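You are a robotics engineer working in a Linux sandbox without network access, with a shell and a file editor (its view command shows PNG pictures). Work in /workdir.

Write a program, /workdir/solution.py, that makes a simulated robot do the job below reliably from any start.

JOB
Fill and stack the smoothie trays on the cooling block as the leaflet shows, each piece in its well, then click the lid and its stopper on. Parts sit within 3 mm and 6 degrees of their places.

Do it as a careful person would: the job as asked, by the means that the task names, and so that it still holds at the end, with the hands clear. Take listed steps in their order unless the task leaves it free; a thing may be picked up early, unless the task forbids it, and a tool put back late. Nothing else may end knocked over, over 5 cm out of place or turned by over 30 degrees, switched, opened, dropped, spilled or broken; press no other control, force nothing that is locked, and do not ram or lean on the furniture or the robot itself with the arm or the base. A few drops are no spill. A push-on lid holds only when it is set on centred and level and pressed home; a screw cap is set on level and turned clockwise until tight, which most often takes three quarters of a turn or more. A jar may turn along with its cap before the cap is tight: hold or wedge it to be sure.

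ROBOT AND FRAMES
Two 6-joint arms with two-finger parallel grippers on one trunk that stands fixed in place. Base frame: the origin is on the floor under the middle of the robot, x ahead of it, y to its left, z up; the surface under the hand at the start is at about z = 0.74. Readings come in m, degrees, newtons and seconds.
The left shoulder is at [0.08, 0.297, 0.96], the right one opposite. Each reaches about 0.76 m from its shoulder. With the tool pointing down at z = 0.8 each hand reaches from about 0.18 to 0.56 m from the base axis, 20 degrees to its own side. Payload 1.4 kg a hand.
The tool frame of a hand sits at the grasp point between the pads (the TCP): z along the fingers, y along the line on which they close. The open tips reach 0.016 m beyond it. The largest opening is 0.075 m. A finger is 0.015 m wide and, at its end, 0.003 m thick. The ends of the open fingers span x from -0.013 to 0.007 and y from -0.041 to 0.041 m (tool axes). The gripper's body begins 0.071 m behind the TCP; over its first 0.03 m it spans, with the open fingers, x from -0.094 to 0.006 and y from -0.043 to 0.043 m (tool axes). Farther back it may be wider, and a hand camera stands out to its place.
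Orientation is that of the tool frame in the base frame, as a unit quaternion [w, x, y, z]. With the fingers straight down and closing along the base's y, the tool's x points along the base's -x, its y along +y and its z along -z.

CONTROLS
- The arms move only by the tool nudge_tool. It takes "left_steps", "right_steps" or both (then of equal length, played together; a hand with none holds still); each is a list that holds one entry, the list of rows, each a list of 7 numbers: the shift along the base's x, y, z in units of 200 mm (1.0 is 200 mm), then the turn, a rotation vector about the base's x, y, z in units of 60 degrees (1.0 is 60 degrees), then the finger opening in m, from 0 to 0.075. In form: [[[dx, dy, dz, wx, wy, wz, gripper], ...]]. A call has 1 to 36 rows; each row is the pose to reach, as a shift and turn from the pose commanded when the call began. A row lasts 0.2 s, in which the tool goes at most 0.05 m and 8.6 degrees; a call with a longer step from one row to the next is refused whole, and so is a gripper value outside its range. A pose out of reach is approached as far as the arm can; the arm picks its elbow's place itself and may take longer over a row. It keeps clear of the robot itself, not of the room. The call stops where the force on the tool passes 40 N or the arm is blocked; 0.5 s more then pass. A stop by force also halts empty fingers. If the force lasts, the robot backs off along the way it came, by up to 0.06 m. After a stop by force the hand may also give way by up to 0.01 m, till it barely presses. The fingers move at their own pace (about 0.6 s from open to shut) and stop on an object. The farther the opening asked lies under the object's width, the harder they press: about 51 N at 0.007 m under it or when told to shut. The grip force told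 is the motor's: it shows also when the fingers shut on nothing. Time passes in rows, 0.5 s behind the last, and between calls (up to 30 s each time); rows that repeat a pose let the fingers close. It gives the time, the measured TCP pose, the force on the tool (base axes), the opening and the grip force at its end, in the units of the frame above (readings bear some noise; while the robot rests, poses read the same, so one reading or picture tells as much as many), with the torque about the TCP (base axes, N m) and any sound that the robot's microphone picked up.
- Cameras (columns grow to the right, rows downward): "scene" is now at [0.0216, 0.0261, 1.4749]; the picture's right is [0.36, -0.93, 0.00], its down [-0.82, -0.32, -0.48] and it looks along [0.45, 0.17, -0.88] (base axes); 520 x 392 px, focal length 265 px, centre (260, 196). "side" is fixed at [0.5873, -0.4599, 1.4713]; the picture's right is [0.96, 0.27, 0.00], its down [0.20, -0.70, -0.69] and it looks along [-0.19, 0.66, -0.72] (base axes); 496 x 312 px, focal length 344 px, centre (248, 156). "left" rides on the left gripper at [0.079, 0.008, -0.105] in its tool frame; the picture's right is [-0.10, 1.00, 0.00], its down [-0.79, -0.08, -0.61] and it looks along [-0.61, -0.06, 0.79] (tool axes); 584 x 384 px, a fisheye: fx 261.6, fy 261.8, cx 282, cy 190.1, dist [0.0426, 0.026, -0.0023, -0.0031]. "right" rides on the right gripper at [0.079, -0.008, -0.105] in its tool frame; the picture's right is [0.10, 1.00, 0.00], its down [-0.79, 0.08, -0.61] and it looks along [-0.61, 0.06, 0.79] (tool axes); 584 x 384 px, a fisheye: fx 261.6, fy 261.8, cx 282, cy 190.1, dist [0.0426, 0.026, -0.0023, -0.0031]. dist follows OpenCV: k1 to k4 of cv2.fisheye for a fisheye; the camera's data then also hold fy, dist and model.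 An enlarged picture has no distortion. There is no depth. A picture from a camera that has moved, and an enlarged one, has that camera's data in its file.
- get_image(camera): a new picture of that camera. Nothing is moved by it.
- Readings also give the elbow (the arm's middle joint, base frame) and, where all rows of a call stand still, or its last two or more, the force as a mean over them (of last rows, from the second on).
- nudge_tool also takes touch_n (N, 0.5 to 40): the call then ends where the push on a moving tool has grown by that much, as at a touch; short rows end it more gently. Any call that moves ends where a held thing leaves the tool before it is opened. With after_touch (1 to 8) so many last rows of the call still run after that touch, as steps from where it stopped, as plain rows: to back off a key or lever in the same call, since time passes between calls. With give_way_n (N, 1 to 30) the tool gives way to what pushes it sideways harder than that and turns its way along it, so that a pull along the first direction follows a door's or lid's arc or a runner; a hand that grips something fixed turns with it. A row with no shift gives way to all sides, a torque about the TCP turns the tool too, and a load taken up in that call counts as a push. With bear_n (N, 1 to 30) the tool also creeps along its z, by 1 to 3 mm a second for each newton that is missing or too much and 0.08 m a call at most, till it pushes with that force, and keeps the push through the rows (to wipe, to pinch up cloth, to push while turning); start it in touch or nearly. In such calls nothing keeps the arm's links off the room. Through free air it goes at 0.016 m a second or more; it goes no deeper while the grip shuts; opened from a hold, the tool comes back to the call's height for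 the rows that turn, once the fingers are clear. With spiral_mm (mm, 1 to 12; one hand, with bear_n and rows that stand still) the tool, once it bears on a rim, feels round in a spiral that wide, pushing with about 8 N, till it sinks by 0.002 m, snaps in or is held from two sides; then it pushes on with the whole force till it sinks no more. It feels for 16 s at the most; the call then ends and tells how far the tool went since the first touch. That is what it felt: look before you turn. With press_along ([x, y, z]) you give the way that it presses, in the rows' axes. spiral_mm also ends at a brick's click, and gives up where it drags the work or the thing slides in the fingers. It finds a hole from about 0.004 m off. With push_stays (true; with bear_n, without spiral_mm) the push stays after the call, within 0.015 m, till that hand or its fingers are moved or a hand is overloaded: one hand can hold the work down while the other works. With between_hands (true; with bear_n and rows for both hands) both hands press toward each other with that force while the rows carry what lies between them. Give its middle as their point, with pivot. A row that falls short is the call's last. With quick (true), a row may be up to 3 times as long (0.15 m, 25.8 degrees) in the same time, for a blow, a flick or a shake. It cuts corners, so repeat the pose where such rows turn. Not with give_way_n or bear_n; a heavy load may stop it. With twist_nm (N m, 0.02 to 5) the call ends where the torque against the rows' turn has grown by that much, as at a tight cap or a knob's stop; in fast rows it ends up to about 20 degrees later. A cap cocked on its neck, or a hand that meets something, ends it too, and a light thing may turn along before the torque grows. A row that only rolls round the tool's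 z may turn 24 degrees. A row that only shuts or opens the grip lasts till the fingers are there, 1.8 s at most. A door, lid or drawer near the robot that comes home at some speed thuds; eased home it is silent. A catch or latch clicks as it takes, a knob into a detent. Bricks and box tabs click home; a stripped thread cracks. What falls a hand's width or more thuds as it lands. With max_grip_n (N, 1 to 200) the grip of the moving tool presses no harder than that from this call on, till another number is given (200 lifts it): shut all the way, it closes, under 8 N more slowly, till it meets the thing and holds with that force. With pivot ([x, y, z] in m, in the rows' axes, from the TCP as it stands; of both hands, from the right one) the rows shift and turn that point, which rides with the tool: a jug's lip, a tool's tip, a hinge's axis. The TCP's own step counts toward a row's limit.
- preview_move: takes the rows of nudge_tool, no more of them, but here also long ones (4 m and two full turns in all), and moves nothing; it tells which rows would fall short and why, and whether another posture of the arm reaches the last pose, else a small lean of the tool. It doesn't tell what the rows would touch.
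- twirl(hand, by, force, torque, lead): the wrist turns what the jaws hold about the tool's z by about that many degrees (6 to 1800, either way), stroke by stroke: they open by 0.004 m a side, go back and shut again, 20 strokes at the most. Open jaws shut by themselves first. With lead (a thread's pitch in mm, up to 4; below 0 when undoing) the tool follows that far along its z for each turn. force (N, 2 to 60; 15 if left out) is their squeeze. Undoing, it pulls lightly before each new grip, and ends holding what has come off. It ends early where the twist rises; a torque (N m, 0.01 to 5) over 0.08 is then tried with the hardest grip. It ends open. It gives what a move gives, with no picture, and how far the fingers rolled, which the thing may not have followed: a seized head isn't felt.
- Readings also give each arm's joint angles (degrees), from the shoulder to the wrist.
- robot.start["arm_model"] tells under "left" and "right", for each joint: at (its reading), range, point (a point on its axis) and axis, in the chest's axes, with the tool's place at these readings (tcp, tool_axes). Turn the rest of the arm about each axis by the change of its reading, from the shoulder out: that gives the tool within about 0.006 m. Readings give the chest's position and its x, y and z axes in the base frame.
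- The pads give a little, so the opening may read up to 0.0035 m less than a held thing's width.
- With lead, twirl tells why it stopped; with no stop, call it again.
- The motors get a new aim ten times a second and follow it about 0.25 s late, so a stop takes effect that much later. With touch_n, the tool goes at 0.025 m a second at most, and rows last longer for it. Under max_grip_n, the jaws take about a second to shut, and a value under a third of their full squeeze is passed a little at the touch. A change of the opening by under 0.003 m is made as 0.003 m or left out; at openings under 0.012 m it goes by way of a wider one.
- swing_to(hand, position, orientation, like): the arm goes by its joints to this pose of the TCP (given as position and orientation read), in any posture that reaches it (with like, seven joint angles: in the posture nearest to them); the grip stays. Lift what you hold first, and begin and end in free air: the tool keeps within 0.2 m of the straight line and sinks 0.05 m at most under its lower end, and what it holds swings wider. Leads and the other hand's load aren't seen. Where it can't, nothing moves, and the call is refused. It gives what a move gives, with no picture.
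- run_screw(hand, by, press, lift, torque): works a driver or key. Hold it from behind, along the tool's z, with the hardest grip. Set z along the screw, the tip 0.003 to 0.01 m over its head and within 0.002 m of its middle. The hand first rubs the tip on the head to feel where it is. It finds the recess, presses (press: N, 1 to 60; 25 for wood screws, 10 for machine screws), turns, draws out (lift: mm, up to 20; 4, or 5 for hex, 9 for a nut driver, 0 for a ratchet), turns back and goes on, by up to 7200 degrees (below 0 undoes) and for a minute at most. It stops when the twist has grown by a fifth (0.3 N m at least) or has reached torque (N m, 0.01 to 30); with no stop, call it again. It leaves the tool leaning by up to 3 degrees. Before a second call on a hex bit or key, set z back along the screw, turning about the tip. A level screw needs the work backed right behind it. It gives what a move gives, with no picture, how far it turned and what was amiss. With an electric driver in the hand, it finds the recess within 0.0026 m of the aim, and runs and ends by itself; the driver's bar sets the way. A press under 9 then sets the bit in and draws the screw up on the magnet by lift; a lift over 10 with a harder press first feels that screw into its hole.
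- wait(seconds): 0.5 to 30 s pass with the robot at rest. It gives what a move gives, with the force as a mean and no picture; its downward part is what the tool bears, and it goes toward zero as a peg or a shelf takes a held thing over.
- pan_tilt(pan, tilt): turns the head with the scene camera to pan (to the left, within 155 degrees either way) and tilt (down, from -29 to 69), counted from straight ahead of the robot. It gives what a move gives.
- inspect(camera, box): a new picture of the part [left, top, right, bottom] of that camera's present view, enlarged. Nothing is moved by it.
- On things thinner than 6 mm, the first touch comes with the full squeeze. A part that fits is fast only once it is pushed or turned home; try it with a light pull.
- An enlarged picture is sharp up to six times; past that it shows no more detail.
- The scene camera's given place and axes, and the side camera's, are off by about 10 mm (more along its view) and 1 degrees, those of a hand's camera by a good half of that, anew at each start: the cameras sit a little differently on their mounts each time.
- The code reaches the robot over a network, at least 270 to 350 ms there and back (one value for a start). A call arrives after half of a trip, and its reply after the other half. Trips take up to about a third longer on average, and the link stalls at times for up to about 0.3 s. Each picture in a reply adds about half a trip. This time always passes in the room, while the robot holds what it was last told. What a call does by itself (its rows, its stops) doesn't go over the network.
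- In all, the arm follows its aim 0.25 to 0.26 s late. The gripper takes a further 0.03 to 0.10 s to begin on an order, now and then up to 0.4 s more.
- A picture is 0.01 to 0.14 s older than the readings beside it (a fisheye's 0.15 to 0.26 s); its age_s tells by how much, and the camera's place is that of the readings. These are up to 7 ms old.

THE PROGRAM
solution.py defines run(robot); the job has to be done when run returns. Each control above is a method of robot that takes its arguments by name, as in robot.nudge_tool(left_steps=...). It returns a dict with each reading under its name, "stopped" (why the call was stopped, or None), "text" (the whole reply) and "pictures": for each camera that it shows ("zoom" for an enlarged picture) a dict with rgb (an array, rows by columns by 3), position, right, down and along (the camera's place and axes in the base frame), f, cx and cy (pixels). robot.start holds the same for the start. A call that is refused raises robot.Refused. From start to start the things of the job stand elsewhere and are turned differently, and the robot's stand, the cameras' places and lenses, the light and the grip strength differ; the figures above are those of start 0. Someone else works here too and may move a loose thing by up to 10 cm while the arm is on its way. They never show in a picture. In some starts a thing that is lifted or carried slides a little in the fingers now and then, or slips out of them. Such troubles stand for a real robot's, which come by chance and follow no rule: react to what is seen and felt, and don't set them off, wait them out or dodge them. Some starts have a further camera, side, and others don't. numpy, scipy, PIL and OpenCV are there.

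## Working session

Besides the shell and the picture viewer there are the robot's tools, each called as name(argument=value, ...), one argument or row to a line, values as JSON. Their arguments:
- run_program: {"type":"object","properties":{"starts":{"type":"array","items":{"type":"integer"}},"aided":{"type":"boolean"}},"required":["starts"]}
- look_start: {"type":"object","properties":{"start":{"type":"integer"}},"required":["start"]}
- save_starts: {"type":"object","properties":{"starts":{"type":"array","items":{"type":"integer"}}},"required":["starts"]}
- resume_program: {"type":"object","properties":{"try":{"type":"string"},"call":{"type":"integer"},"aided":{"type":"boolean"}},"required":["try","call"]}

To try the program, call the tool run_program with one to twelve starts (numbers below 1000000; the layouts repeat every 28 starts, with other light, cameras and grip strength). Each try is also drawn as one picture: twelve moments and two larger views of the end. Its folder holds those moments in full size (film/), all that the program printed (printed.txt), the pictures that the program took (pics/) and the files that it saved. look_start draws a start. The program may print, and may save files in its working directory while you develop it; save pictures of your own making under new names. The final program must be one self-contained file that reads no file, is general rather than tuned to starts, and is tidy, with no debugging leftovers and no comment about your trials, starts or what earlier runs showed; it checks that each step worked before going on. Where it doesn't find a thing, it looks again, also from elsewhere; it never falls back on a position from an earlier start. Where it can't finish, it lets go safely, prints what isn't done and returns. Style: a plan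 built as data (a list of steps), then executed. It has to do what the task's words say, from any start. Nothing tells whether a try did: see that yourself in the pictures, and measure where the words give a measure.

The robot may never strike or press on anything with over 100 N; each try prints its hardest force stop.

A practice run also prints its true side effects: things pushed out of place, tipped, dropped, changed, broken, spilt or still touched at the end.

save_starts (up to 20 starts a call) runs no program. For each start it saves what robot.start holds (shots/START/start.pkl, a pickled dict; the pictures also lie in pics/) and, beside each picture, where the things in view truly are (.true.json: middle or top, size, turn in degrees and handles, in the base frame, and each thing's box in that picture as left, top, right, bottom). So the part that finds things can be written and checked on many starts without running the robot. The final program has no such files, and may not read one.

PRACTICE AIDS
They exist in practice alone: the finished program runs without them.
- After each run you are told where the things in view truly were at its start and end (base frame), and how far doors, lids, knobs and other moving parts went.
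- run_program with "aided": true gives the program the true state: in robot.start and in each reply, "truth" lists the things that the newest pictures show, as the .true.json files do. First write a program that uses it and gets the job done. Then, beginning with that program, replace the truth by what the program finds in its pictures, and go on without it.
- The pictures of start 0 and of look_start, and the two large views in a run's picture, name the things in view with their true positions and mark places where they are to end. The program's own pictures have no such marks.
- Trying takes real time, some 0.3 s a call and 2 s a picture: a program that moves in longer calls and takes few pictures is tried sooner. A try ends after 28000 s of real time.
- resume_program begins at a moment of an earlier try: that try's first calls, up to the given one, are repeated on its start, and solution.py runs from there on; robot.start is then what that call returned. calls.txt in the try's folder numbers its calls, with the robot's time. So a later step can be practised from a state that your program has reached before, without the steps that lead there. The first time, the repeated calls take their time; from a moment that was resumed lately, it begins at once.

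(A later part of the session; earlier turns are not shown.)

```bash
cd /workdir; cat src/h_skills.py | head -c 29000
```

```text
# ---------------------------------------------------------------- handling

HOVER = 0.04
SEEKING = np.vstack([0 * X, 0 * X, around(0, 0.0015)[[0, 6, 3, 9]], 0 * X, around(0, 0.0028)[[0, 6, 2, 8, 4, 10]]])
TIPPING, INSET = 0.006, 0.004
CORNERS = np.array(list(product((1, -1), (1, -1), [0])))
PLAY = {**dict.fromkeys(PIECES, np.array([0.0015, 0.0007, 0.0006, 4 * DEG, 6 * DEG, 6 * DEG])),
        "stopper": np.array([0.003, 0.0007, 0.003, 3 * DEG, 14 * DEG, 6 * DEG]),
        **dict.fromkeys((*TRAYS, "lid"), freedom(0.006, 4, 4))}
TOURS = {"left": [("pink tray", 20), ("yellow tray", 70), ("green tray", -70), ("lid", -40), ("lid", 60)],
         "right": [("lid", -70), ("lid", 0), ("lid", 70)]}
SIGHTING_ERROR = np.diag(freedom(0.0008, 0.2, 0.2) ** 2)


class Worker:
    """The two arms and the head, and what they can do together."""

    def __init__(self, robot):
        self.robot = robot
        self.arms = [Arm(robot, side) for side in ARM_BASES]
        self.room = Room(robot)
        self.ready, self.held, self.step, self.clicked = False, None, None, set()
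        self.start_afresh()

    def start_afresh(self):
        """Forget what was learnt from the tries at the last step."""
        self.tried, self.felt_thin, self.misses, self.correction = [], [], 0, np.zeros(3)

    def get_ready(self):
        """Calibrate the cameras and the arms; an arm once more if a part that it went by was moved meanwhile."""
        for arm in self.arms:
            arm.anchor()
            arm.glide(np.linspace(arm.motors, arm.PARKED[arm.side], 20), 0.042)
            arm.find_mount()
        self.room.survey_flats()
        self.room.level_camera()
        self.survey()
        for arm in self.arms:
            for _ in range(3):
                marks = self.room.all(*dict(TOURS[arm.side]))
                self.calibrate(arm)
                self.survey()
                if all(any(apart(mark.kind, mark.pose, now.pose) < 0.003 for now in self.room.all(mark.kind)) for mark in marks):
                    break
        self.ready = True

    def survey(self):
        """Clear the head's view and look over the table, or with a full hand only at the stack."""
        if self.held:
            self.stand_by()
            self.room.follow_stack()
        else:
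            for arm in self.arms:
                self.park(arm)
            self.room.survey_flats(self.clicked)
            self.room.survey_small()

    def travel(self, arm, goal, terrain, load=(), clearance=0.018, **options):
        """Go to some joint angles: straight up, over all that is in the way, and straight down."""
        points = np.vstack([hand_points(arm.gap), hand_points(max(arm.opening, arm.gap)), *load])
        line = np.linspace(arm.motors, goal, int(np.abs(goal - arm.motors).max() / DEG) + 2)
        lift = np.zeros(len(line))
        for _ in range(3):
            lift += (terrain.lift_needed(arm.calibration.tool(raised(line, lift)), points) + clearance).clip(0)
            lift = np.minimum(np.maximum.accumulate(lift), np.maximum.accumulate(lift[::-1])[::-1])
        lift = ndimage.uniform_filter1d(ndimage.maximum_filter1d(lift, 17), 15, mode="nearest")
        path = [raised(line[0], np.linspace(0, lift[0], 8)), raised(line, lift), raised(goal, np.linspace(lift[-1], 0, 8))]
        arm.glide(np.vstack(path), np.r_[[0.018] * 8, [0.04] * len(line), [0.018] * 8], **options)

    def hover(self, arm, pose, load=()):
        """Go to just over a tool pose, and anchor the arm there for the fine moves that follow."""
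        self.travel(arm, raised(arm.calibration.joints(pose), HOVER), Terrain(self.room), load)
        if joint_margin(arm.motors) > 0:
            with suppress(self.robot.Refused):
                arm.anchor()

    def park(self, arm):
        if np.abs(arm.motors - arm.PARKED[arm.side]).max() > 15 * DEG:
            self.travel(arm, arm.PARKED[arm.side], Terrain(self.room), hold=1)

    def vantage(self, arm, place, roll):
        """Joint angles from which the hand camera sees a place well, with the wrist rolled about so."""
        offset = place - ARM_BASES[arm.side]
        azimuth, distance = np.arctan2(offset[1], offset[0]), norm(offset[:2])
        lean, back, rolls = np.array(list(product(np.arange(0, 55, 5) * DEG, np.arange(0, 0.35, 0.02), (roll, roll / 2)))).T
        poses = level(place, azimuth) @ frame(np.outer(-back, X) + 0.095 * Z) @ turn(Y, np.pi - lean) @ turn(Z, rolls)
        joints = arm.calibration.joints(poses)
        seen = (inv(poses @ arm.calibration.mount) @ [*place, 1])[:, :3]
        off_axis = np.arccos(unit(seen) @ unit(np.array([0, -0.25, 1])))
        return joints[np.argmin(5 * norm(seen, axis=1) + 2 * off_axis ** 2 + 0.3 * lean + 0.3 * np.abs(rolls - roll)
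                                + 100 * (joint_margin(joints) < 2 * DEG))]

    def calibrate(self, arm):
        """Learn an arm's errors by looking from several sides at parts that the head has measured."""
        arm.calibration = Calibration(ARM_BASES[arm.side], arm.calibration.mount)
        terrain, cast_known = Terrain(self.room), False
        for kind, roll in TOURS[arm.side]:
            for thing in self.room.all(kind):
                self.travel(arm, self.vantage(arm, thing.place, roll * DEG), terrain, clearance=0.05)
                view = arm.look(around(thing.place, 0.14))
                if not cast_known:
                    view.cast = arm.camera.cast = cast_like(view, self.room.overview)
                    cast_known = True
                found = Fit(thing.pose, 0, None)
                for shift in (0 * X, *around(0, 0.025)[::2]):
                    if found.support < 0.55:
                        again = fit([view], SHAPES[kind], moved(thing.pose, shift), freedom(0.02, 5, 5), 0.025)
                        found = max(found, again, key=support_of)
                if found.support > 0.4:
                    arm.calibration.learn(arm.links, inv(view.pose) @ found.pose, thing.pose, SIGHTING_ERROR + 9 * found.covariance)

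    def stand_by(self):
        """Take the held thing to the side of the stack."""
        grasp, arm = self.held, self.held.arm
        aside = self.room.top.place - ARM_BASES[arm.side]
        joints = np.array([0, 33, 85, 62, 0, 0]) * DEG
        joints[AZIMUTH] = np.arctan2(aside[1], aside[0]) + (42 if arm.side == "left" else -42) * DEG
        joints[ROLL] = arm.motors[ROLL]
        terrain, points = Terrain(self.room), np.vstack([hand_points(arm.gap), grasp.load])
        lift = terrain.lift_needed(arm.calibration.tool(joints), points) + 0.025
        self.travel(arm, raised(joints, max(lift, 0)), terrain, [grasp.load])

    def sight(self, arm, thing, other_views=()):
        """A resting thing's pose as the arm's own camera sees it."""
        room, shape = self.room, SHAPES[thing.kind]
        view = arm.look(around(thing.place, shape.radius + 0.024))
        if thing.kind in SMALL:
            shift = room.spotted(room.without_walls(view, thing.place), thing)
            thing.pose = thing.pose if shift is None else moved(thing.pose, shift)
            may_lie_flat = thing.kind not in LONG or all(norm(thing.place - place) > 0.018 for place in self.felt_thin)
            found = resting_pose([view, *other_views], thing, room.floors(thing.place), may_lie_flat)
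            if shift is None and found.support < 0.55:
                room.phantoms.append((thing.kind, thing.place))
                raise Setback(f"the {thing.kind} is no longer where it was")
        else:
            found = fit([view], shape, thing.pose, freedom(0.004, 0.7, 1), 0.008)
        if found.support < (0.22 if thing is room.top else 0.35):
            raise Setback(f"the {thing.kind} does not look as it did")
        return room.top_up(found.pose) if thing.kind in PIECES else found.pose

    def check_hold(self):
        """Measure with the hand camera how the held thing lies in the fingers. Returns the view."""
        grasp, arm, kind = self.held, self.held.arm, self.held.thing.kind
        place = transform(arm.tool, grasp.point)
        view = arm.look(around(place, SHAPES[kind].radius + 0.015))
        if kind in PIECES:
            self.room.without_walls(view, place)
        eye, view.pose = view.pose, inv(arm.tool) @ view.pose
        found = fit([view], SHAPES[kind], inv(grasp.hold), PLAY[kind], 0.006 if kind in SMALL else 0.012)
        if found.support < 0.3:
            grasp.onward = None
            raise Setback(f"the {kind} is not in the hand as it should be")
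        grasp.hold, view.pose = inv(found.pose), eye
        return view

    def watch_hold(self):
        """Measure with the head where the held tray or lid is, which also takes up what the arm is off by."""
        self.check_hold()
        grasp, thing = self.held, self.held.thing
        expected = grasp.arm.tool @ inv(grasp.hold)
        view = self.room.look(around(expected[:3, 3] - 0.015 * Z, 0.125))
        found = fit([view], SHAPES[thing.kind], expected, freedom(0.003, 1, 1.5, 0.002), 0.008)
        if found.support > 0.25:
            grasp.hold = inv(found.pose) @ grasp.arm.tool
        return view, grasp.arm.tool @ inv(grasp.hold)

    def terrain_around(self, thing):
        return Terrain(self.room, thing if thing.kind in SMALL else None)

    def choose(self, things, seat):
        """The handiest grasp on any of some things."""
        grasps = []
        for thing in sorted(things, key=lambda thing: norm(thing.place - self.room.top.place)):
            terrain, tries = self.terrain_around(thing), sum(norm(pose[:3, 3] - thing.place) < 0.03 for pose in self.tried)
            for arm in self.arms:
                grasps.append(best_grasp(arm, terrain, thing, seat, self.tried))
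                grasps[-1].cost += 2 * tries
                if grasps[-1].cost < 2.5:
                    return grasps[-1]
        best = min(grasps, key=lambda grasp: grasp.cost)
        if np.isinf(best.cost):
            raise Setback(f"no {best.thing.kind} is within reach")
        return best

    def choose_roughly(self, things, seat):
        """A first grasp on things seen from afar, which may lie higher than they seem to."""
        for _ in range(3):
            with suppress(Setback):
                return self.choose(things, seat)
            for thing in things:
                thing.pose = moved(thing.pose, 0.006 * unit(self.room.eye[:3, 3] - thing.place))
        return self.choose(things, seat)

    def approach(self, grasp, seat):
        """Hover over a thing and look at it again from close by, till the grasp planned from there holds good."""
        room, thing, failed = self.room, grasp.thing, self.tried
        head_views = [room.without_walls(room.look(around(thing.place, 0.03)), thing.place)] if thing.kind in SMALL else []
        head_views = [view for view in head_views if room.spotted(view, thing) is not None]
        for attempt in range(4):
            arm, planned, grasp.arm.opening = grasp.arm, grasp, grasp.opening
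            self.tried = [*failed, planned.pose]
            self.hover(arm, planned.pose)
            thing.pose = self.sight(arm, thing, head_views)
            grasp = best_grasp(arm, self.terrain_around(thing), thing, seat, failed, planned.pose, 1 + 2 * attempt)
            shift, spin = difference(grasp.pose, planned.pose)
            if grasp.cost > planned.cost + 10:
                grasp = self.choose([thing], seat)
            elif norm(shift) < 0.012 and norm(spin) < (20 + 5 * attempt) * DEG:
                return grasp
            if grasp.arm is not arm:
                self.park(arm)
        raise Setback(f"no steady grasp was found for the {thing.kind}")

    def grip_fault(self, grasp):
        """What the shut fingers' gap and force show to be amiss. A long piece on its side looks flat, but is thinner."""
        arm, thing = grasp.arm, grasp.thing
        if thing.kind == "stopper" and arm.gap > 0.016:
            grasp.width, grasp.onward = FLANGE_WIDTH, None
        if abs(arm.gap + 0.0015 - grasp.width) > (0.0022 if thing.kind in TRAYS else 0.005) or arm.grip_force < 2 * NO_GRIP:
            return f"the fingers did not close on the {thing.kind}"
        if thing.kind in LONG and tilt_of(thing.pose) < 10 * DEG and arm.gap < 0.0178:
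            self.felt_thin.append(thing.place)
            return f"the {thing.kind} lies on its side"
        return None

    def pick(self, grasp, seat):
        grasp = self.approach(grasp, seat)
        arm, thing, grip = grasp.arm, grasp.thing, GRIPS[grasp.thing.kind]
        arm.opening = grasp.opening
        arm.poise(grasp.pose, grip.point, 0.019)
        arm.settle(moved(grasp.pose, 0.017 * Z), grip.point, 0.0025, rounds=3)
        if arm.settle(grasp.pose, grip.point, 0.001, rounds=3) > 0.004:
            arm.rise(0.02)
            raise Setback(f"the fingers did not get round the {thing.kind}")
        arm.settle(grasp.pose, grip.point, 0.001, rounds=2)
        arm.shut(grip.force, grasp.width + 0.002 * (tilt_of(thing.pose) > 15 * DEG))
        if fault := self.grip_fault(grasp):
            arm.open(grasp.opening)
            arm.rise(0.02)
            raise Setback(fault)
        grasp.hold = grasp.hold @ frame((transform(inv(grasp.pose) @ arm.tool, grip.point) - grip.point) * [1, 0, 1])
        self.held, self.felt_thin, arm.clicked = grasp, [], False
        self.room.things.remove(thing)
        arm.rise(0.02)
        self.check_hold()

    def handiest(self, goals, costs=0):
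        """The best of some goal poses for the held thing, unless it has shifted so in the fingers that none will do."""
        grasp = self.held
        costs = costs + pose_costs(grasp.arm, Terrain(self.room), goals @ grasp.hold, grasp.opening)
        if not costs.min() < (grasp.onward or np.inf) + 7:
            grasp.onward = None
            raise Setback(f"the {grasp.thing.kind} can't be put down as it is held")
        return goals[costs.argmin()]

    def carry(self, goals, costs=0):
        """Take the held thing to just over the handiest of some goal poses, and return that one."""
        grasp, goal = self.held, self.handiest(goals, costs)
        self.hover(grasp.arm, goal @ grasp.hold, [grasp.load])
        return goal

    def lower(self, goal, height, tolerance, rounds=5, foot=(0, 0, 0)):
        """Creep until the held thing, or a given point of it, is at a height over its goal. Returns the miss."""
        grasp = self.held
        radius = max(SHAPES[grasp.thing.kind].radius, 0.02)
        return grasp.arm.settle(moved(goal @ grasp.hold, height * Z), transform(inv(grasp.hold), foot), tolerance, rounds, radius)

    def release(self):
        grasp, self.held = self.held, None
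        self.room.things.append(Thing(grasp.thing.kind, grasp.arm.tool @ inv(grasp.hold)))
        grasp.arm.open(grasp.opening)
        grasp.arm.rise(0.018)

    def set_down(self):
        """Put the held part where the left arm can take it well."""
        grasp, thing, self.held.onward = self.held, self.held.thing, None
        goal = self.carry(*relay_poses(grasp, self.room))
        self.room.relays.append((goal[:3, 3], np.cross(goal[:3, :3] @ np.cross(thing.pose[2, :3], Z), Z)))
        with suppress(Setback):
            self.check_hold()
        grasp.arm.poise(goal @ grasp.hold, grasp.point, 0.012)
        self.lower(goal, 0.002 * (thing.kind != "stopper"), 0.0015, rounds=3)
        self.release()

    def put_back(self):
        """Let go of the held thing where it was taken."""
        grasp, arm = self.held, self.held.arm
        self.hover(arm, grasp.pose, [grasp.load])
        arm.poise(grasp.pose, TIPS, 0.005)
        self.release()

    def aim(self, seat):
        """A seat's pose as the holding hand's camera sees it."""
        top, arm = self.room.top, self.held.arm
        seen = inv(arm.calibration.camera(arm.links)) @ self.sight(arm, top)
        arm.calibration.learn(arm.links, seen, top.pose, 2 * SIGHTING_ERROR)
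        self.check_hold()
        return arm.calibration.camera(arm.links) @ seen @ inv(top.pose) @ seat

    def fill(self, seat):
        """Lay the held piece into its well, with the fingertips kept just clear of the well's ridge."""
        grasp, arm, miss = self.held, self.held.arm, 0
        for height, tolerance, rounds in ((0.007, 0.002, 2), (0.0025, 0.0009, 4), (0.0025, 0.0009, 6)):
            goal = moved(self.aim(seat), self.correction)
            self.handiest(seat[None])
            shift, spin = difference(goal @ grasp.hold, arm.tool)
            if norm(shift) > 0.02 or norm(spin) > 5 * DEG:
                arm.poise(goal @ grasp.hold, grasp.point, 0.013)
            ridge = WELL_RIDGE_Z - WELL_FLOOR_Z - drop_of(grasp.thing.kind, np.eye(4))
            clear = ridge + 0.0025 - transform(grasp.hold, np.vstack(finger_solids(arm.gap)))[:, 2].min()
            miss = self.lower(goal, max(height, clear) + 0.0012 * (miss > 1.5), tolerance, rounds) / tolerance
        if miss > 3:
            raise Setback(f"the {grasp.thing.kind} did not get down into its well")
        self.release()

    def nest(self, seat):
        """Dip a corner of the held tray or lid into the rim below, draw it against that rim's walls and lay it level."""
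        grasp, arm, kind, top = self.held, self.held.arm, self.held.thing.kind, self.room.top
        view, pose = self.watch_hold()
        view.hidden = view.cover([np.vstack(BODIES[kind])], pose)
        below = fit([view], SHAPES[top.kind], top.pose, freedom(0.003, 0.1, 1, 0.0003), 0.004)
        if below.support < 0.2 or norm(difference(below.pose, top.pose)[0]) > 0.005:
            raise Setback(f"the {top.kind} is no longer where it was")
        corner = CORNERS[np.argsort(-CORNERS @ grasp.hold[:3, 3])[self.misses % 4]]
        self.misses += 1
        foot = corner * [*RIM_HALF - WALL, 0] - drop_of(kind, np.eye(4)) * Z
        tipped = seat @ frame(foot, rotation(np.cross(Z, corner * TIPPING / [*2 * RIM_HALF, 1]))) @ frame(-foot)
        outward = seat[:3, :3] @ corner
        arm.poise(tipped @ grasp.hold, transform(inv(grasp.hold), foot), 0.017)
        self.lower(moved(tipped, -INSET * outward), 0.010, 0.002, 3, foot)
        self.watch_hold()
        self.lower(moved(tipped, -INSET * outward), FOOT[kind] - 0.004, 0.001, 4, foot)
        self.lower(tipped, FOOT[kind] - 0.004, 0.001, 1, foot)
        arm.push(arm.motors, transform(inv(grasp.hold), foot), 1.6 * outward)
        shift = (transform(arm.tool @ inv(grasp.hold), foot) - transform(seat, foot)) * [1, 1, 0]
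        target = moved(seat, shift) @ grasp.hold
        arm.push(arm.calibration.joints(target), TIPS, outward - 6 * Z)
        return target, outward

    def stack(self, seat):
        """Nest the held tray, and ease it back from the walls to the middle of the rim below."""
        grasp, arm = self.held, self.held.arm
        target, outward = self.nest(seat)
        arm.push(arm.calibration.joints(target), TIPS, 0 * Z)
        self.lower(moved(arm.tool @ inv(grasp.hold), -TRAY_SLACK * outward), 0.001, 0.0005, 4)
        self.release()

    def click_home(self, target):
        """Press the held part down, and let go of it once it has clicked."""
        grasp, kind = self.held, self.held.thing.kind
        grasp.arm.press(target, grasp.point)
        if not grasp.arm.clicked:
            grasp.arm.rise(0.015)
            raise Setback(f"the {kind} did not click")
        self.clicked.add(kind)
        self.release()

    def close(self, seat):
        self.click_home(self.nest(seat)[0])

    def sight_hole(self, goal):
        """The mouth of the lid's hole, measured in the same close view as the held stopper."""
        view, grasp = self.check_hold(), self.held
        stopper = view.cover(BODIES["stopper"], grasp.arm.tool @ inv(grasp.hold))
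        view.hidden |= ndimage.binary_dilation(stopper, iterations=6)
        return fit([view], KNOB, goal, freedom(0.002, 0.1, 0.01), 0.003).pose

    def plug(self, seat):
        """Put the held stopper's peg into the lid's hole, aiming a little differently after each miss, and press it home."""
        grasp, arm, goal, peg = self.held, self.held.arm, self.aim(seat), FOOT["stopper"]
        for _ in range(4):
            arm.poise(goal @ grasp.hold, grasp.point, peg + 0.010)
            self.lower(goal, peg + 0.004, 0.0015, 3, -peg * Z)
            aside = SEEKING[self.misses % len(SEEKING)] - arm.drift(grasp.point, 0.002)
            self.misses += 1
            goal = self.sight_hole(goal)
            self.lower(moved(goal, aside), peg + 0.002, 0.0004, 8, -peg * Z)
            arm.dip()
            goal = self.sight_hole(goal)
            tip = transform(inv(goal) @ arm.tool @ inv(grasp.hold), -peg * Z)
            if tip[2] < -0.0022 or arm.clicked:
                return self.click_home(goal @ grasp.hold)
            arm.rise(0.012)
        raise Setback("the stopper missed its hole")

    def recover(self):
        """After a setback: get the arms in hand again, and open any fingers that have nothing left to hold."""
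        grasp = self.held
        if grasp and grasp.arm.clicked:
            self.clicked.add(grasp.thing.kind)
            self.held = None
        elif grasp:
            grasp.arm.rest(hold=5)
            if grasp.arm.gap < max(0.3 * grasp.width, grasp.width - 0.008) or grasp.arm.grip_force < NO_GRIP:
                self.held = None
        for arm in self.arms:
            if arm.shut_from and not self.held:
                arm.open(arm.shut_from)
            arm.back_off()

    def leave(self):
        """Put back what is held and take the hands away."""
        for _ in range(3):
            with suppress(Setback, self.robot.Refused):
                self.recover()
                if self.held:
                    self.put_back()
        for arm in self.arms:
            with suppress(Setback, self.robot.Refused):
                self.park(arm)

    def is_done(self, step, was_done):
        room = self.room
        if step.action != "fill":
            return step.part in (room.stacked if step.action == "stack" else self.clicked)
        if step.onto != room.top.kind:
            return step.onto in room.stacked
        if any(room.on_stack(flat) for flat in room.all(*RISE) if flat is not room.top):
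            return was_done
        return room.sits(step.part, seat_of(step, room.top.pose), 1.2 if was_done else 1.0)

    def search(self, kind):
        """Look for a missing part with the head turned other ways, then with the hand cameras behind the stack."""
        room, found = self.room, self.room.search(kind)
        for arm, way in product(self.arms, around(0, 0.13)[::3]) if kind in SMALL else ():
            if not found:
                place = (room.top.place + way) * [1, 1, 0] + BOARD_Z * Z
                self.survey()
                self.travel(arm, raised(self.vantage(arm, place, 0), 0.13), Terrain(room))
                seen = room.find_small(arm.look(around(place, 0.15)), expected=True)
                found = [thing for thing in seen if thing.kind == kind and thing.support > SURE and norm(thing.place - place) < 0.16]
        room.things = distinct(found + room.things)
        return [thing for thing in found if thing in room.things]

    def look_into_stack(self):
        """Look behind the top tray's walls, where the head does not see, with a hand camera."""
        room, arm = self.room, self.arms[0]
        for roll in (-90, 90):
            self.travel(arm, self.vantage(arm, room.top.place + 0.02 * Z, roll * DEG), Terrain(room))
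            found = distinct(room.find_on_stack(arm.look(around(room.top.place, 0.115)))[1])
            room.things += [thing for thing in found if all(norm(thing.place - other.place) > 0.019 for other in room.all(*PIECES))]

    def fetch(self, plan, todo):
        """Pick up the part for the next step, but before that any piece that lies astray on the stack."""
        room, top = self.room, self.room.top
        seats = {step: seat_of(step, top.pose) for step in plan if step.onto == top.kind}
        taken = [(step.part, seat[:3, 3]) for step, seat in seats.items() if step.well and step not in todo]

        def loose(kinds, support):
            return [thing for thing in room.all(*kinds) if thing.support > support
                    and not any(kind == thing.kind and norm(thing.place - place) < 0.012 for kind, place in taken)]

        if top.kind in TRAYS and any(len(loose([kind], SURE)) < sum(step.part == kind for step in todo) for kind in PIECES):
            self.look_into_stack()
        things = list(filter(room.on_stack, loose(PIECES, SURE)))[:1]
        if things:
            self.step = min((step for step in seats if step in todo and step.part == things[0].kind),
                            key=lambda step: norm(seats[step][:3, 3] - things[0].place), default=None)
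            miss = (things[0].place - seats.get(self.step, top.pose)[:3, 3])
            if norm(miss) < 0.005:
                self.correction = (self.correction - miss * [0.4, 0.4, 0]).clip(-0.0015, 0.0015)
        else:
            self.step, kind = todo[0], todo[0].part
            things = (loose([kind], SURE) or self.search(kind) or loose([kind], LIKELY))[:sum(step.part == kind for step in todo)]
            if not things:
                raise Setback(f"no {kind} is in sight")
        self.pick(self.choose_roughly(things, seats.get(self.step)), seats.get(self.step))

    def attempt(self, plan, todo):
        """One try at getting on with the steps that are still to do."""
        if not self.held:
            self.fetch(plan, todo)
        self.held.tries += 1
        if self.held.onward and self.held.tries <= 3:
            seats = turned_copies(self.step.part, seat_of(self.step, self.room.top.pose))
            getattr(self, self.step.action)(self.carry(seats))
        elif self.held.thing.kind in TRAYS:
            self.put_back()
        else:
            self.set_down()
```

```bash
cd /workdir; cat src/e_arm.py src/d_chain.py
```

```text
# ---------------------------------------------------------------- cameras and arms

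NO_GRIP, LIGHT_GRIP, UNLIMITED = 0.35, 1.4, 200
LEAST_STROKE = 0.003


class Camera:
    """Takes enlarged pictures of given places."""

    def __init__(self, robot, name):
        self.robot, self.name, self.lens = robot, name, robot.start["pictures"][name]
        self.fisheye, self.cast = self.lens.get("model") == "fisheye", np.array([-0.055, 0.04])

    def pixels(self, local):
        lens, off_axis = self.lens, norm(local[:, :2], axis=1, keepdims=True) + 1e-9
        angle = np.arctan2(off_axis, local[:, 2:]).clip(0, 1.4)
        if self.fisheye:
            radius = angle * (1 + sum(k * angle ** (2 * n + 2) for n, k in enumerate(lens["dist"])))
        else:
            radius = np.tan(angle)
        return local[:, :2] / off_axis * radius * lens["f"] + [lens["cx"], lens["cy"]]

    def enlarge(self, pose, window):
        return View(self.robot.inspect(camera=self.name, box=[int(v) for v in window])["pictures"]["zoom"], pose, self.cast)

    def look(self, pose, points):
        """A picture that shows some points; of a fisheye's field only the middle enlarges well."""
        size = np.array(self.lens["rgb"].shape[1::-1])
        span = np.minimum(size, size.min() - 8) if self.fisheye else size
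        low, high = (size - span) / 2, (size + span) / 2
        pixels = self.pixels(transform(inv(pose), points)).clip(low, high)
        half = np.clip((np.ptp(pixels, axis=0) / span).max(), size[0] / span[0] / 6, 1) * span / 2
        middle = np.clip((pixels.min(0) + pixels.max(0)) / 2, low + half, high - half)
        return self.enlarge(pose, [*(middle - half), *(middle + half)])


class Arm:
    """One arm: moves in joint space against the joints' friction, and knows where its hand and camera are."""

    DROOP = np.array([0, -0.18, -0.12, 0, 0, 0]) * DEG
    BACKLASH = np.array([0.18, 0.09, 0, 0, 0.08, 0.05]) * DEG
    STIFFNESS = np.array([80, 80, 80, 10, 10, 10])
    PARKED = {"left": np.array([110, 5, 100, 75, 0, 0]) * DEG, "right": np.array([-100, 5, 100, 75, 0, 0]) * DEG}

    def __init__(self, robot, side):
        self.robot, self.side, self.camera = robot, side, Camera(robot, side)
        self.links, self.clicked = np.zeros(6), False
        self.read(robot.start)
        self.aim, self.anchored, self.opening, self.shut_from = self.motors, False, WIDEST, None
        self.calibration = Calibration(ARM_BASES[side], inv(self.reading) @ camera_pose(self.camera.lens))

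    def read(self, reply):
        w, *xyz = reply[f"{self.side}_orientation"]
        self.reading = frame(reply[f"{self.side}_position"], Rotation.from_quat([*xyz, w]).as_matrix())
        angles = self.angles = list(reply[f"{self.side}_joint angles"])
        mirror = 1 if self.side == "left" else -1
        self.motors = np.array([-mirror * angles[0], angles[1], angles[3], angles[4],
                                mirror * (angles[5] - 90), -mirror * angles[6]]) * DEG
        self.links = np.clip(self.links, self.motors - self.BACKLASH, self.motors + self.BACKLASH)
        self.gap, self.grip_force = reply[f"{self.side}_finger_gap"], reply[f"{self.side}_finger_force"]
        self.clicked |= any(sound in str(reply.get("heard")) for sound in ("snap", "click"))
        return reply

    @staticmethod
    def friction(joints):
        """How far each joint's aim has to lead it; the shoulder's share grows with its load."""
        load = np.sin(joints[..., SHOULDER, None]).clip(0) * (np.arange(6) == SHOULDER)
        return (np.array([0.34, 0.75, 0.80, 0.73, 0.72, 0.69]) + 1.0 * load) * DEG

    @property
    def tool(self):
        return self.calibration.tool(self.links)

    def look(self, points):
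        view = self.camera.look(self.calibration.camera(self.links), points)
        fingers = view.cover(finger_solids(self.gap) + [PALM], self.tool)
        view.hidden = ndimage.binary_dilation(fingers, iterations=int(0.0008 * view.scale(self.tool[:3, 3])) + 2)
        return view

    def find_mount(self):
        """Find where the camera sits on the hand from the outline of the fingers."""
        view = self.camera.enlarge(self.calibration.mount, (182, 90, 382, 290))
        fingers = Shape("dark", 0.05, finger_solids(self.gap, FINGER[:3]), roughness=0.00025)
        starts = frame(np.vstack([0 * X, 0.008 * np.eye(3), -0.008 * np.eye(3)]))
        found = max((fit([view], fingers, start, freedom(0.008, 0.6, 0.6), 0.016) for start in starts), key=support_of)
        self.calibration.mount = inv(found.pose) @ self.calibration.mount

    def anchor(self):
        """Command the present pose outright, so that the commanded pose is known again."""
        pose = frame(ARM_BASES[self.side]) @ forward(self.motors)
        x, y, z, w = Rotation.from_matrix(pose[:3, :3]).as_quat().tolist()
        reply = self.robot.swing_to(hand=self.side, position=pose[:3, 3].tolist(), orientation=[w, x, y, z], like=self.angles)
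        self.aim, self.anchored = self.motors, not reply["stopped"]
        self.read(reply)

    def back_off(self):
        """After a stop, lift the hand off whatever it met and anchor it anew."""
        homeward = unit((ARM_BASES[self.side] - self.reading[:3, 3]) * [1, 1, 0])
        for shift in (0.025 * Z, 0.025 * (Z + homeward), 0.025 * (Z - homeward)):
            if not self.anchored:
                self.nudge(np.outer([0.3, 0.7, 1, 1], shift), np.zeros((4, 3)))
                with suppress(self.robot.Refused):
                    self.anchor()

    def nudge(self, shifts, spins, **options):
        rows = np.c_[np.divide(shifts, 0.2), np.divide(spins, 60 * DEG), [self.opening] * len(shifts)]
        return self.read(self.robot.nudge_tool(**{f"{self.side}_steps": [rows.tolist()]}, **options))

    def send(self, aims, hold=4, **options):
        """Command a run of joint aims, split into rows of allowed length, and let the arm come to rest."""
        rows = [self.aim]
        for aim in np.clip(aims, LOWEST - SPARE, HIGHEST + SPARE):
            shift, spin = difference(forward(aim), forward(rows[-1]))
            rows += list(np.linspace(rows[-1], aim, int(max(norm(shift) / 0.048, norm(spin) / (8.3 * DEG))) + 2)[1:])
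        rows = np.array(rows[1:] + rows[-1:] * hold)
        for first in range(0, len(rows), 36):
            batch = rows[first:first + 36]
            reply = self.nudge(*difference(forward(batch), forward(self.aim)), **options)
            self.aim = batch[-1]
            if reply["stopped"] or "out of reach" in reply["text"]:
                self.anchored = False
                raise Setback(f"the {self.side} arm did not get there: {reply['stopped'] or 'out of reach'}")
        return reply

    def rest(self, hold=1, **options):
        """Aim every joint at where it stands, so that it neither pushes nor creeps."""
        return self.send([self.motors + self.DROOP if self.anchored else self.aim], hold, **options)

    def follow(self, path, **options):
        """Run through joint waypoints, each joint led by its friction and the slower wrist joints a row ahead."""
        path = np.vstack([self.motors, path])
        ahead = np.vstack([path[1:], path[-1]])
        heading = ahead - np.vstack([path[0], path[:-1]])
        aims = np.hstack([path[:, :WRIST], ahead[:, WRIST:]])
        lead = self.friction(path) * np.tanh(heading / (0.03 * DEG))
        lead[:2, SHOULDER] *= 1.3
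        return self.send(aims + self.DROOP + lead, **options)

    def without_shoulder(self, joints, target, point, radius=0.02):
        """Joint angles that bring a point of the tool to its target while the jerky shoulder stays, if it can."""
        joints, free = joints.copy(), np.arange(6) != SHOULDER
        for _ in range(3):
            poses = self.calibration.tool(joints + 1e-5 * np.eye(7, 6, -1))
            errors = np.hstack(difference(poses @ frame(point), target @ frame(point))) * [1, 1, 1, 0.025, 0.025, radius]
            joints[free] -= np.linalg.lstsq((errors[1:] - errors[0])[free].T / 1e-5, errors[0], rcond=None)[0]
        if (joints != joints.clip(LOWEST - SPARE, HIGHEST + SPARE))[[ELBOW, WRIST]].any():
            joints = self.calibration.joints(target)
        return joints.clip(LOWEST - SPARE + DEG, HIGHEST + SPARE - DEG)

    def settle(self, target, point, tolerance, rounds, radius=0.02):
        """Creep, joint by joint, until a point of the tool is within tolerance of its target. Returns the miss."""
        lead = self.friction(self.motors)
        for attempt in range(rounds + 1):
            wanted = self.without_shoulder(self.links, target, point, radius)
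            poses = self.calibration.tool(np.vstack([self.links + np.diag(wanted - self.links), wanted]))
            errors = np.hstack(difference(poses @ frame(point), self.tool @ frame(point)))
            *misses, miss = norm(errors * [1, 1, 0.6, 0.02, 0.02, radius], axis=1)
            if miss < tolerance or attempt == rounds:
                return miss
            way = np.sign(wanted - self.links) * (np.array(misses) >= min(0.55 * tolerance, max(misses)))
            goal = np.where(way, wanted + way * self.BACKLASH, self.motors)
            shares = np.linspace(0, 1, int(miss / 0.0015) + 2)[1:, None]
            shares = np.where(np.arange(6) < WRIST, shares, np.minimum(shares + shares[0], 1))
            self.send(self.motors + shares * (goal - self.motors) + way * lead + self.DROOP)
            lead = np.clip(lead + 0.35 * way * (goal - self.motors), 0, 3 * self.friction(goal))

    def glide(self, path, pace, **options):
        """Follow a fine path at the given metres per row, starting and ending gently."""
        path = np.vstack([self.motors, path])
        shifts, spins = difference(forward(path[1:]), forward(path[:-1]))
        rows = np.r_[0, np.cumsum(np.maximum(norm(shifts, axis=1) / pace, norm(spins, axis=1) / (7 * DEG)) + 1e-9)]
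        count = int(rows[-1] + 2.5)
        speeds = np.minimum(np.minimum(np.arange(count), np.arange(count)[::-1]) * 0.4 + 0.3, 1)
        marks = np.cumsum(speeds) / speeds.sum() * rows[-1]
        return self.follow(np.transpose([np.interp(marks, rows, angles) for angles in path.T]), **options)

    def rise(self, height):
        """Lift the fingertips straight up by a little."""
        self.glide([self.without_shoulder(self.motors, moved(self.tool, height * Z), TIPS)], 0.004, hold=1)

    def poise(self, target, point, height):
        """Go to a height over the target, with the shoulder already where the target needs it."""
        joints = self.without_shoulder(self.calibration.joints(target), moved(target, height * Z), point)
        self.glide([joints], 0.007)

    def drift(self, point, depth):
        """How far a point of the tool goes sideways as the shoulder alone lets it down by some depth."""
        way = transform(forward(self.motors + 1e-5 * np.eye(6)[SHOULDER]), point) - transform(forward(self.motors), point)
        return way * [1, 1, 0] * depth / -way[2]

    def dip(self):
        """Sink by about a centimetre on the shoulder's arc, which keeps the hand's aim better than a straight path."""
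        start = self.motors + self.DROOP + self.friction(self.motors) * np.eye(6)[SHOULDER]
        self.send(np.linspace(start, start + 2 * DEG * np.eye(6)[SHOULDER], 7), hold=2)

    def push(self, joints, point, force):
        """Aim past some joint angles by as much as the soft joints yield to a force through a point of the tool."""
        places = (forward(joints + 1e-5 * np.eye(7, 6, -1)) @ frame(point))[:, :3, 3]
        torques = (places[1:] - places[0]) / 1e-5 @ force
        self.send(np.linspace(self.aim, joints + self.DROOP + torques / self.STIFFNESS, 6)[1:], hold=3)

    def press(self, target, point):
        """Push straight down at the target, harder and harder, till something clicks; then ease off."""
        joints = self.calibration.joints(target)
        for force in (8, 14, 20, 26, 32, 37):
            if not self.clicked:
                self.push(joints, point, -force * Z)
        self.push(joints, point, 0 * Z)

    def set_fingers(self, opening, force=UNLIMITED):
        self.opening = opening
        self.send([self.aim], hold=2 if opening else 9, max_grip_n=force)

    def open(self, opening):
        self.opening, self.shut_from = opening, None
        self.rest(hold=3, max_grip_n=UNLIMITED)

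    def shut(self, force, width):
        """Shut the fingers with some force or, without one, as gently as soft food of that width needs."""
        self.shut_from = self.opening
        self.rest()
        if force:
            self.set_fingers(0.0, force)
        else:
            self.pinch(width - 0.001)

    def pinch(self, gap):
        """Close to a gap by the fingers' least stroke, and to ever smaller ones till they press.

        Less than that stroke is asked for, so that no way is left over which would set off another, crushing one.
        """
        for attempt in range(8):
            if attempt:
                self.set_fingers(gap + LEAST_STROKE + 0.005)
            self.set_fingers(gap + LEAST_STROKE)
            start = self.gap
            for share in (0.67, 0.8, 0.93):
                if start - self.gap < 0.001:
                    self.set_fingers(start - share * LEAST_STROKE)
            if self.grip_force > LIGHT_GRIP:
                break
            gap -= 0.0006 if self.grip_force > NO_GRIP else 0.001
# ---------------------------------------------------------------- an arm's links

# Joints: azimuth, shoulder, elbow, wrist, side, roll.
AZIMUTH, SHOULDER, ELBOW, WRIST, SIDE, ROLL = range(6)
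LOWEST = np.array([-115, -25, 35, -85, -60, -114]) * DEG
HIGHEST = np.array([115, 85, 165, 85, 60, 114]) * DEG
SPARE = np.array([5, 5, 9, 2.3, 5, 3]) * DEG
ARM_BASES = {"left": (0.06, 0.3, 0.96), "right": (0.06, -0.3, 0.96)}
SHOULDER_OUT, UPPER_ARM, FOREARM, WRIST_LINK, HAND_LINK, TCP_ASIDE = 0.02, 0.264, 0.25224, 0.074, 0.1663, 0.044
FOREARM_BEND = 13.76 * DEG


def forward(joints):
    """Tool poses, from the arm's base, for joint angles."""
    azimuth, shoulder, elbow, wrist, side, roll = np.moveaxis(np.asarray(joints)[..., None], -2, 0)
    pitch = shoulder + elbow + wrist
    links = ((UPPER_ARM, shoulder), (FOREARM, shoulder + elbow - FOREARM_BEND), (WRIST_LINK, pitch))
    reach = SHOULDER_OUT * X + sum(length * (np.sin(angle) * X + np.cos(angle) * Z) for length, angle in links)
    swing = rotation(azimuth * Z)
    axes = swing @ rotation(pitch * Y) @ rotation(-side * X) @ rotation(roll * Z)
    return frame((swing @ reach[..., None])[..., 0] + axes @ [TCP_ASIDE, 0, HAND_LINK], axes)


def inverse(poses):
    """Joint angles for tool poses; for a pose that is too far, the elbow ends just beyond its limit."""
    axes = poses[..., :3, :3]
    x, y, z = np.moveaxis(poses[..., :3, 3] - axes @ [TCP_ASIDE, 0, HAND_LINK], -1, 0)
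    azimuth = np.arctan2(y, x)
    local = rotation(-azimuth[..., None] * Z) @ axes
    pitch = np.arctan2(local[..., 0, 2], local[..., 2, 2]) % (2 * np.pi)
    out, up = np.hypot(x, y) - SHOULDER_OUT - WRIST_LINK * np.sin(pitch), z - WRIST_LINK * np.cos(pitch)
    cosine = (out ** 2 + up ** 2 - UPPER_ARM ** 2 - FOREARM ** 2) / (2 * UPPER_ARM * FOREARM)
    cosine = cosine.clip(-1, np.cos(LOWEST[ELBOW] - FOREARM_BEND - DEG))
    bend = np.arccos(cosine)
    shoulder = np.arctan2(out, up) - np.arctan2(FOREARM * np.sin(bend), UPPER_ARM + FOREARM * cosine)
    elbow = bend + FOREARM_BEND
    return np.stack([azimuth, shoulder, elbow, pitch - shoulder - elbow, np.arcsin(local[..., 1, 2].clip(-1, 1)),
                     np.arctan2(local[..., 1, 0], local[..., 1, 1])], -1)


def joint_margin(joints):
    return np.minimum(joints - LOWEST, HIGHEST - joints).min(-1)


def raised(joints, heights):
    return inverse(moved(forward(joints), np.multiply.outer(heights, Z))).clip(LOWEST - DEG, HIGHEST + DEG)


def derivative(function, at, step=1e-5):
    here = function(at)
    return here, np.array([function(at + step * axis) - here for axis in np.eye(len(at))]).T / step


class Calibration:
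    """Where the tool and its camera truly are for given motor readings, refined by every sighting."""

    # Joint zeros, base shift, base tilt, camera turn about the fingertips, sag of five links.
    TYPICAL = np.r_[[0] * 9, np.array([0, -0.95, 0, 0, 0, 0.45, 0.2, 0.4, 0.73, 0.93]) * DEG]
    SPREAD = np.r_[np.array([1.3, 0.25, 0.25, 2.6, 1.6, 2.6]) * DEG, 0.010, 0.010, 0.002,
                   np.array([0.25, 0.3, 0.25, 0.6, 0.15, 0.15, 0.15, 0.2, 0.2, 0.2]) * DEG]
    SHIFT_PER_WRIST_ZERO = 0.26

    def __init__(self, base, mount):
        self.base, self.mount = frame(base), mount
        self.values, self.covariance = self.TYPICAL.copy(), np.diag(self.SPREAD ** 2)

    def stand(self, values):
        return moved(self.base, values[6:9] + self.SHIFT_PER_WRIST_ZERO * values[WRIST] * X, (*values[9:11], 0))

    @staticmethod
    def deviation(joints, values):
        _, shoulder, elbow, wrist, side, _ = np.moveaxis(joints, -1, 0)
        forearm, pitch, sag = np.sin(shoulder + elbow - FOREARM_BEND), shoulder + elbow + wrist, values[14:]
        return values[:6] + np.stack([0 * side, sag[0] * np.sin(shoulder) + sag[1] * forearm, sag[2] * forearm,
                                      sag[3] * np.sin(pitch), sag[4] * np.sin(side) * np.cos(pitch), 0 * side], -1)

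    def tool(self, joints, values=None):
        values = self.values if values is None else values
        return self.stand(values) @ forward(joints + self.deviation(joints, values))

    def camera(self, joints, values=None):
        values = self.values if values is None else values
        return self.tool(joints, values) @ frame(TIPS, rotation(values[11:14])) @ frame(-TIPS) @ self.mount

    def joints(self, poses):
        true = inverse(inv(self.stand(self.values)) @ poses)
        return true - self.deviation(true - self.values[:6], self.values)

    def learn(self, joints, seen, known, covariance):
        """Take in that a thing whose pose is known was seen so from the camera. False if that can't be."""
        def mismatch(values):
            return np.concatenate(difference(self.camera(joints, values) @ seen, known))

        values = self.values
        for _ in range(3):
            residual, jacobian = derivative(mismatch, values)
            residual = residual + jacobian @ (self.values - values)
            weight = inv(jacobian @ self.covariance @ jacobian.T + covariance)
            gain = self.covariance @ jacobian.T @ weight
            values = self.values - gain @ residual
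        if residual @ weight @ residual > 30:
            return False
        self.values, self.covariance = values, self.covariance - gain @ jacobian @ self.covariance
        return True
```

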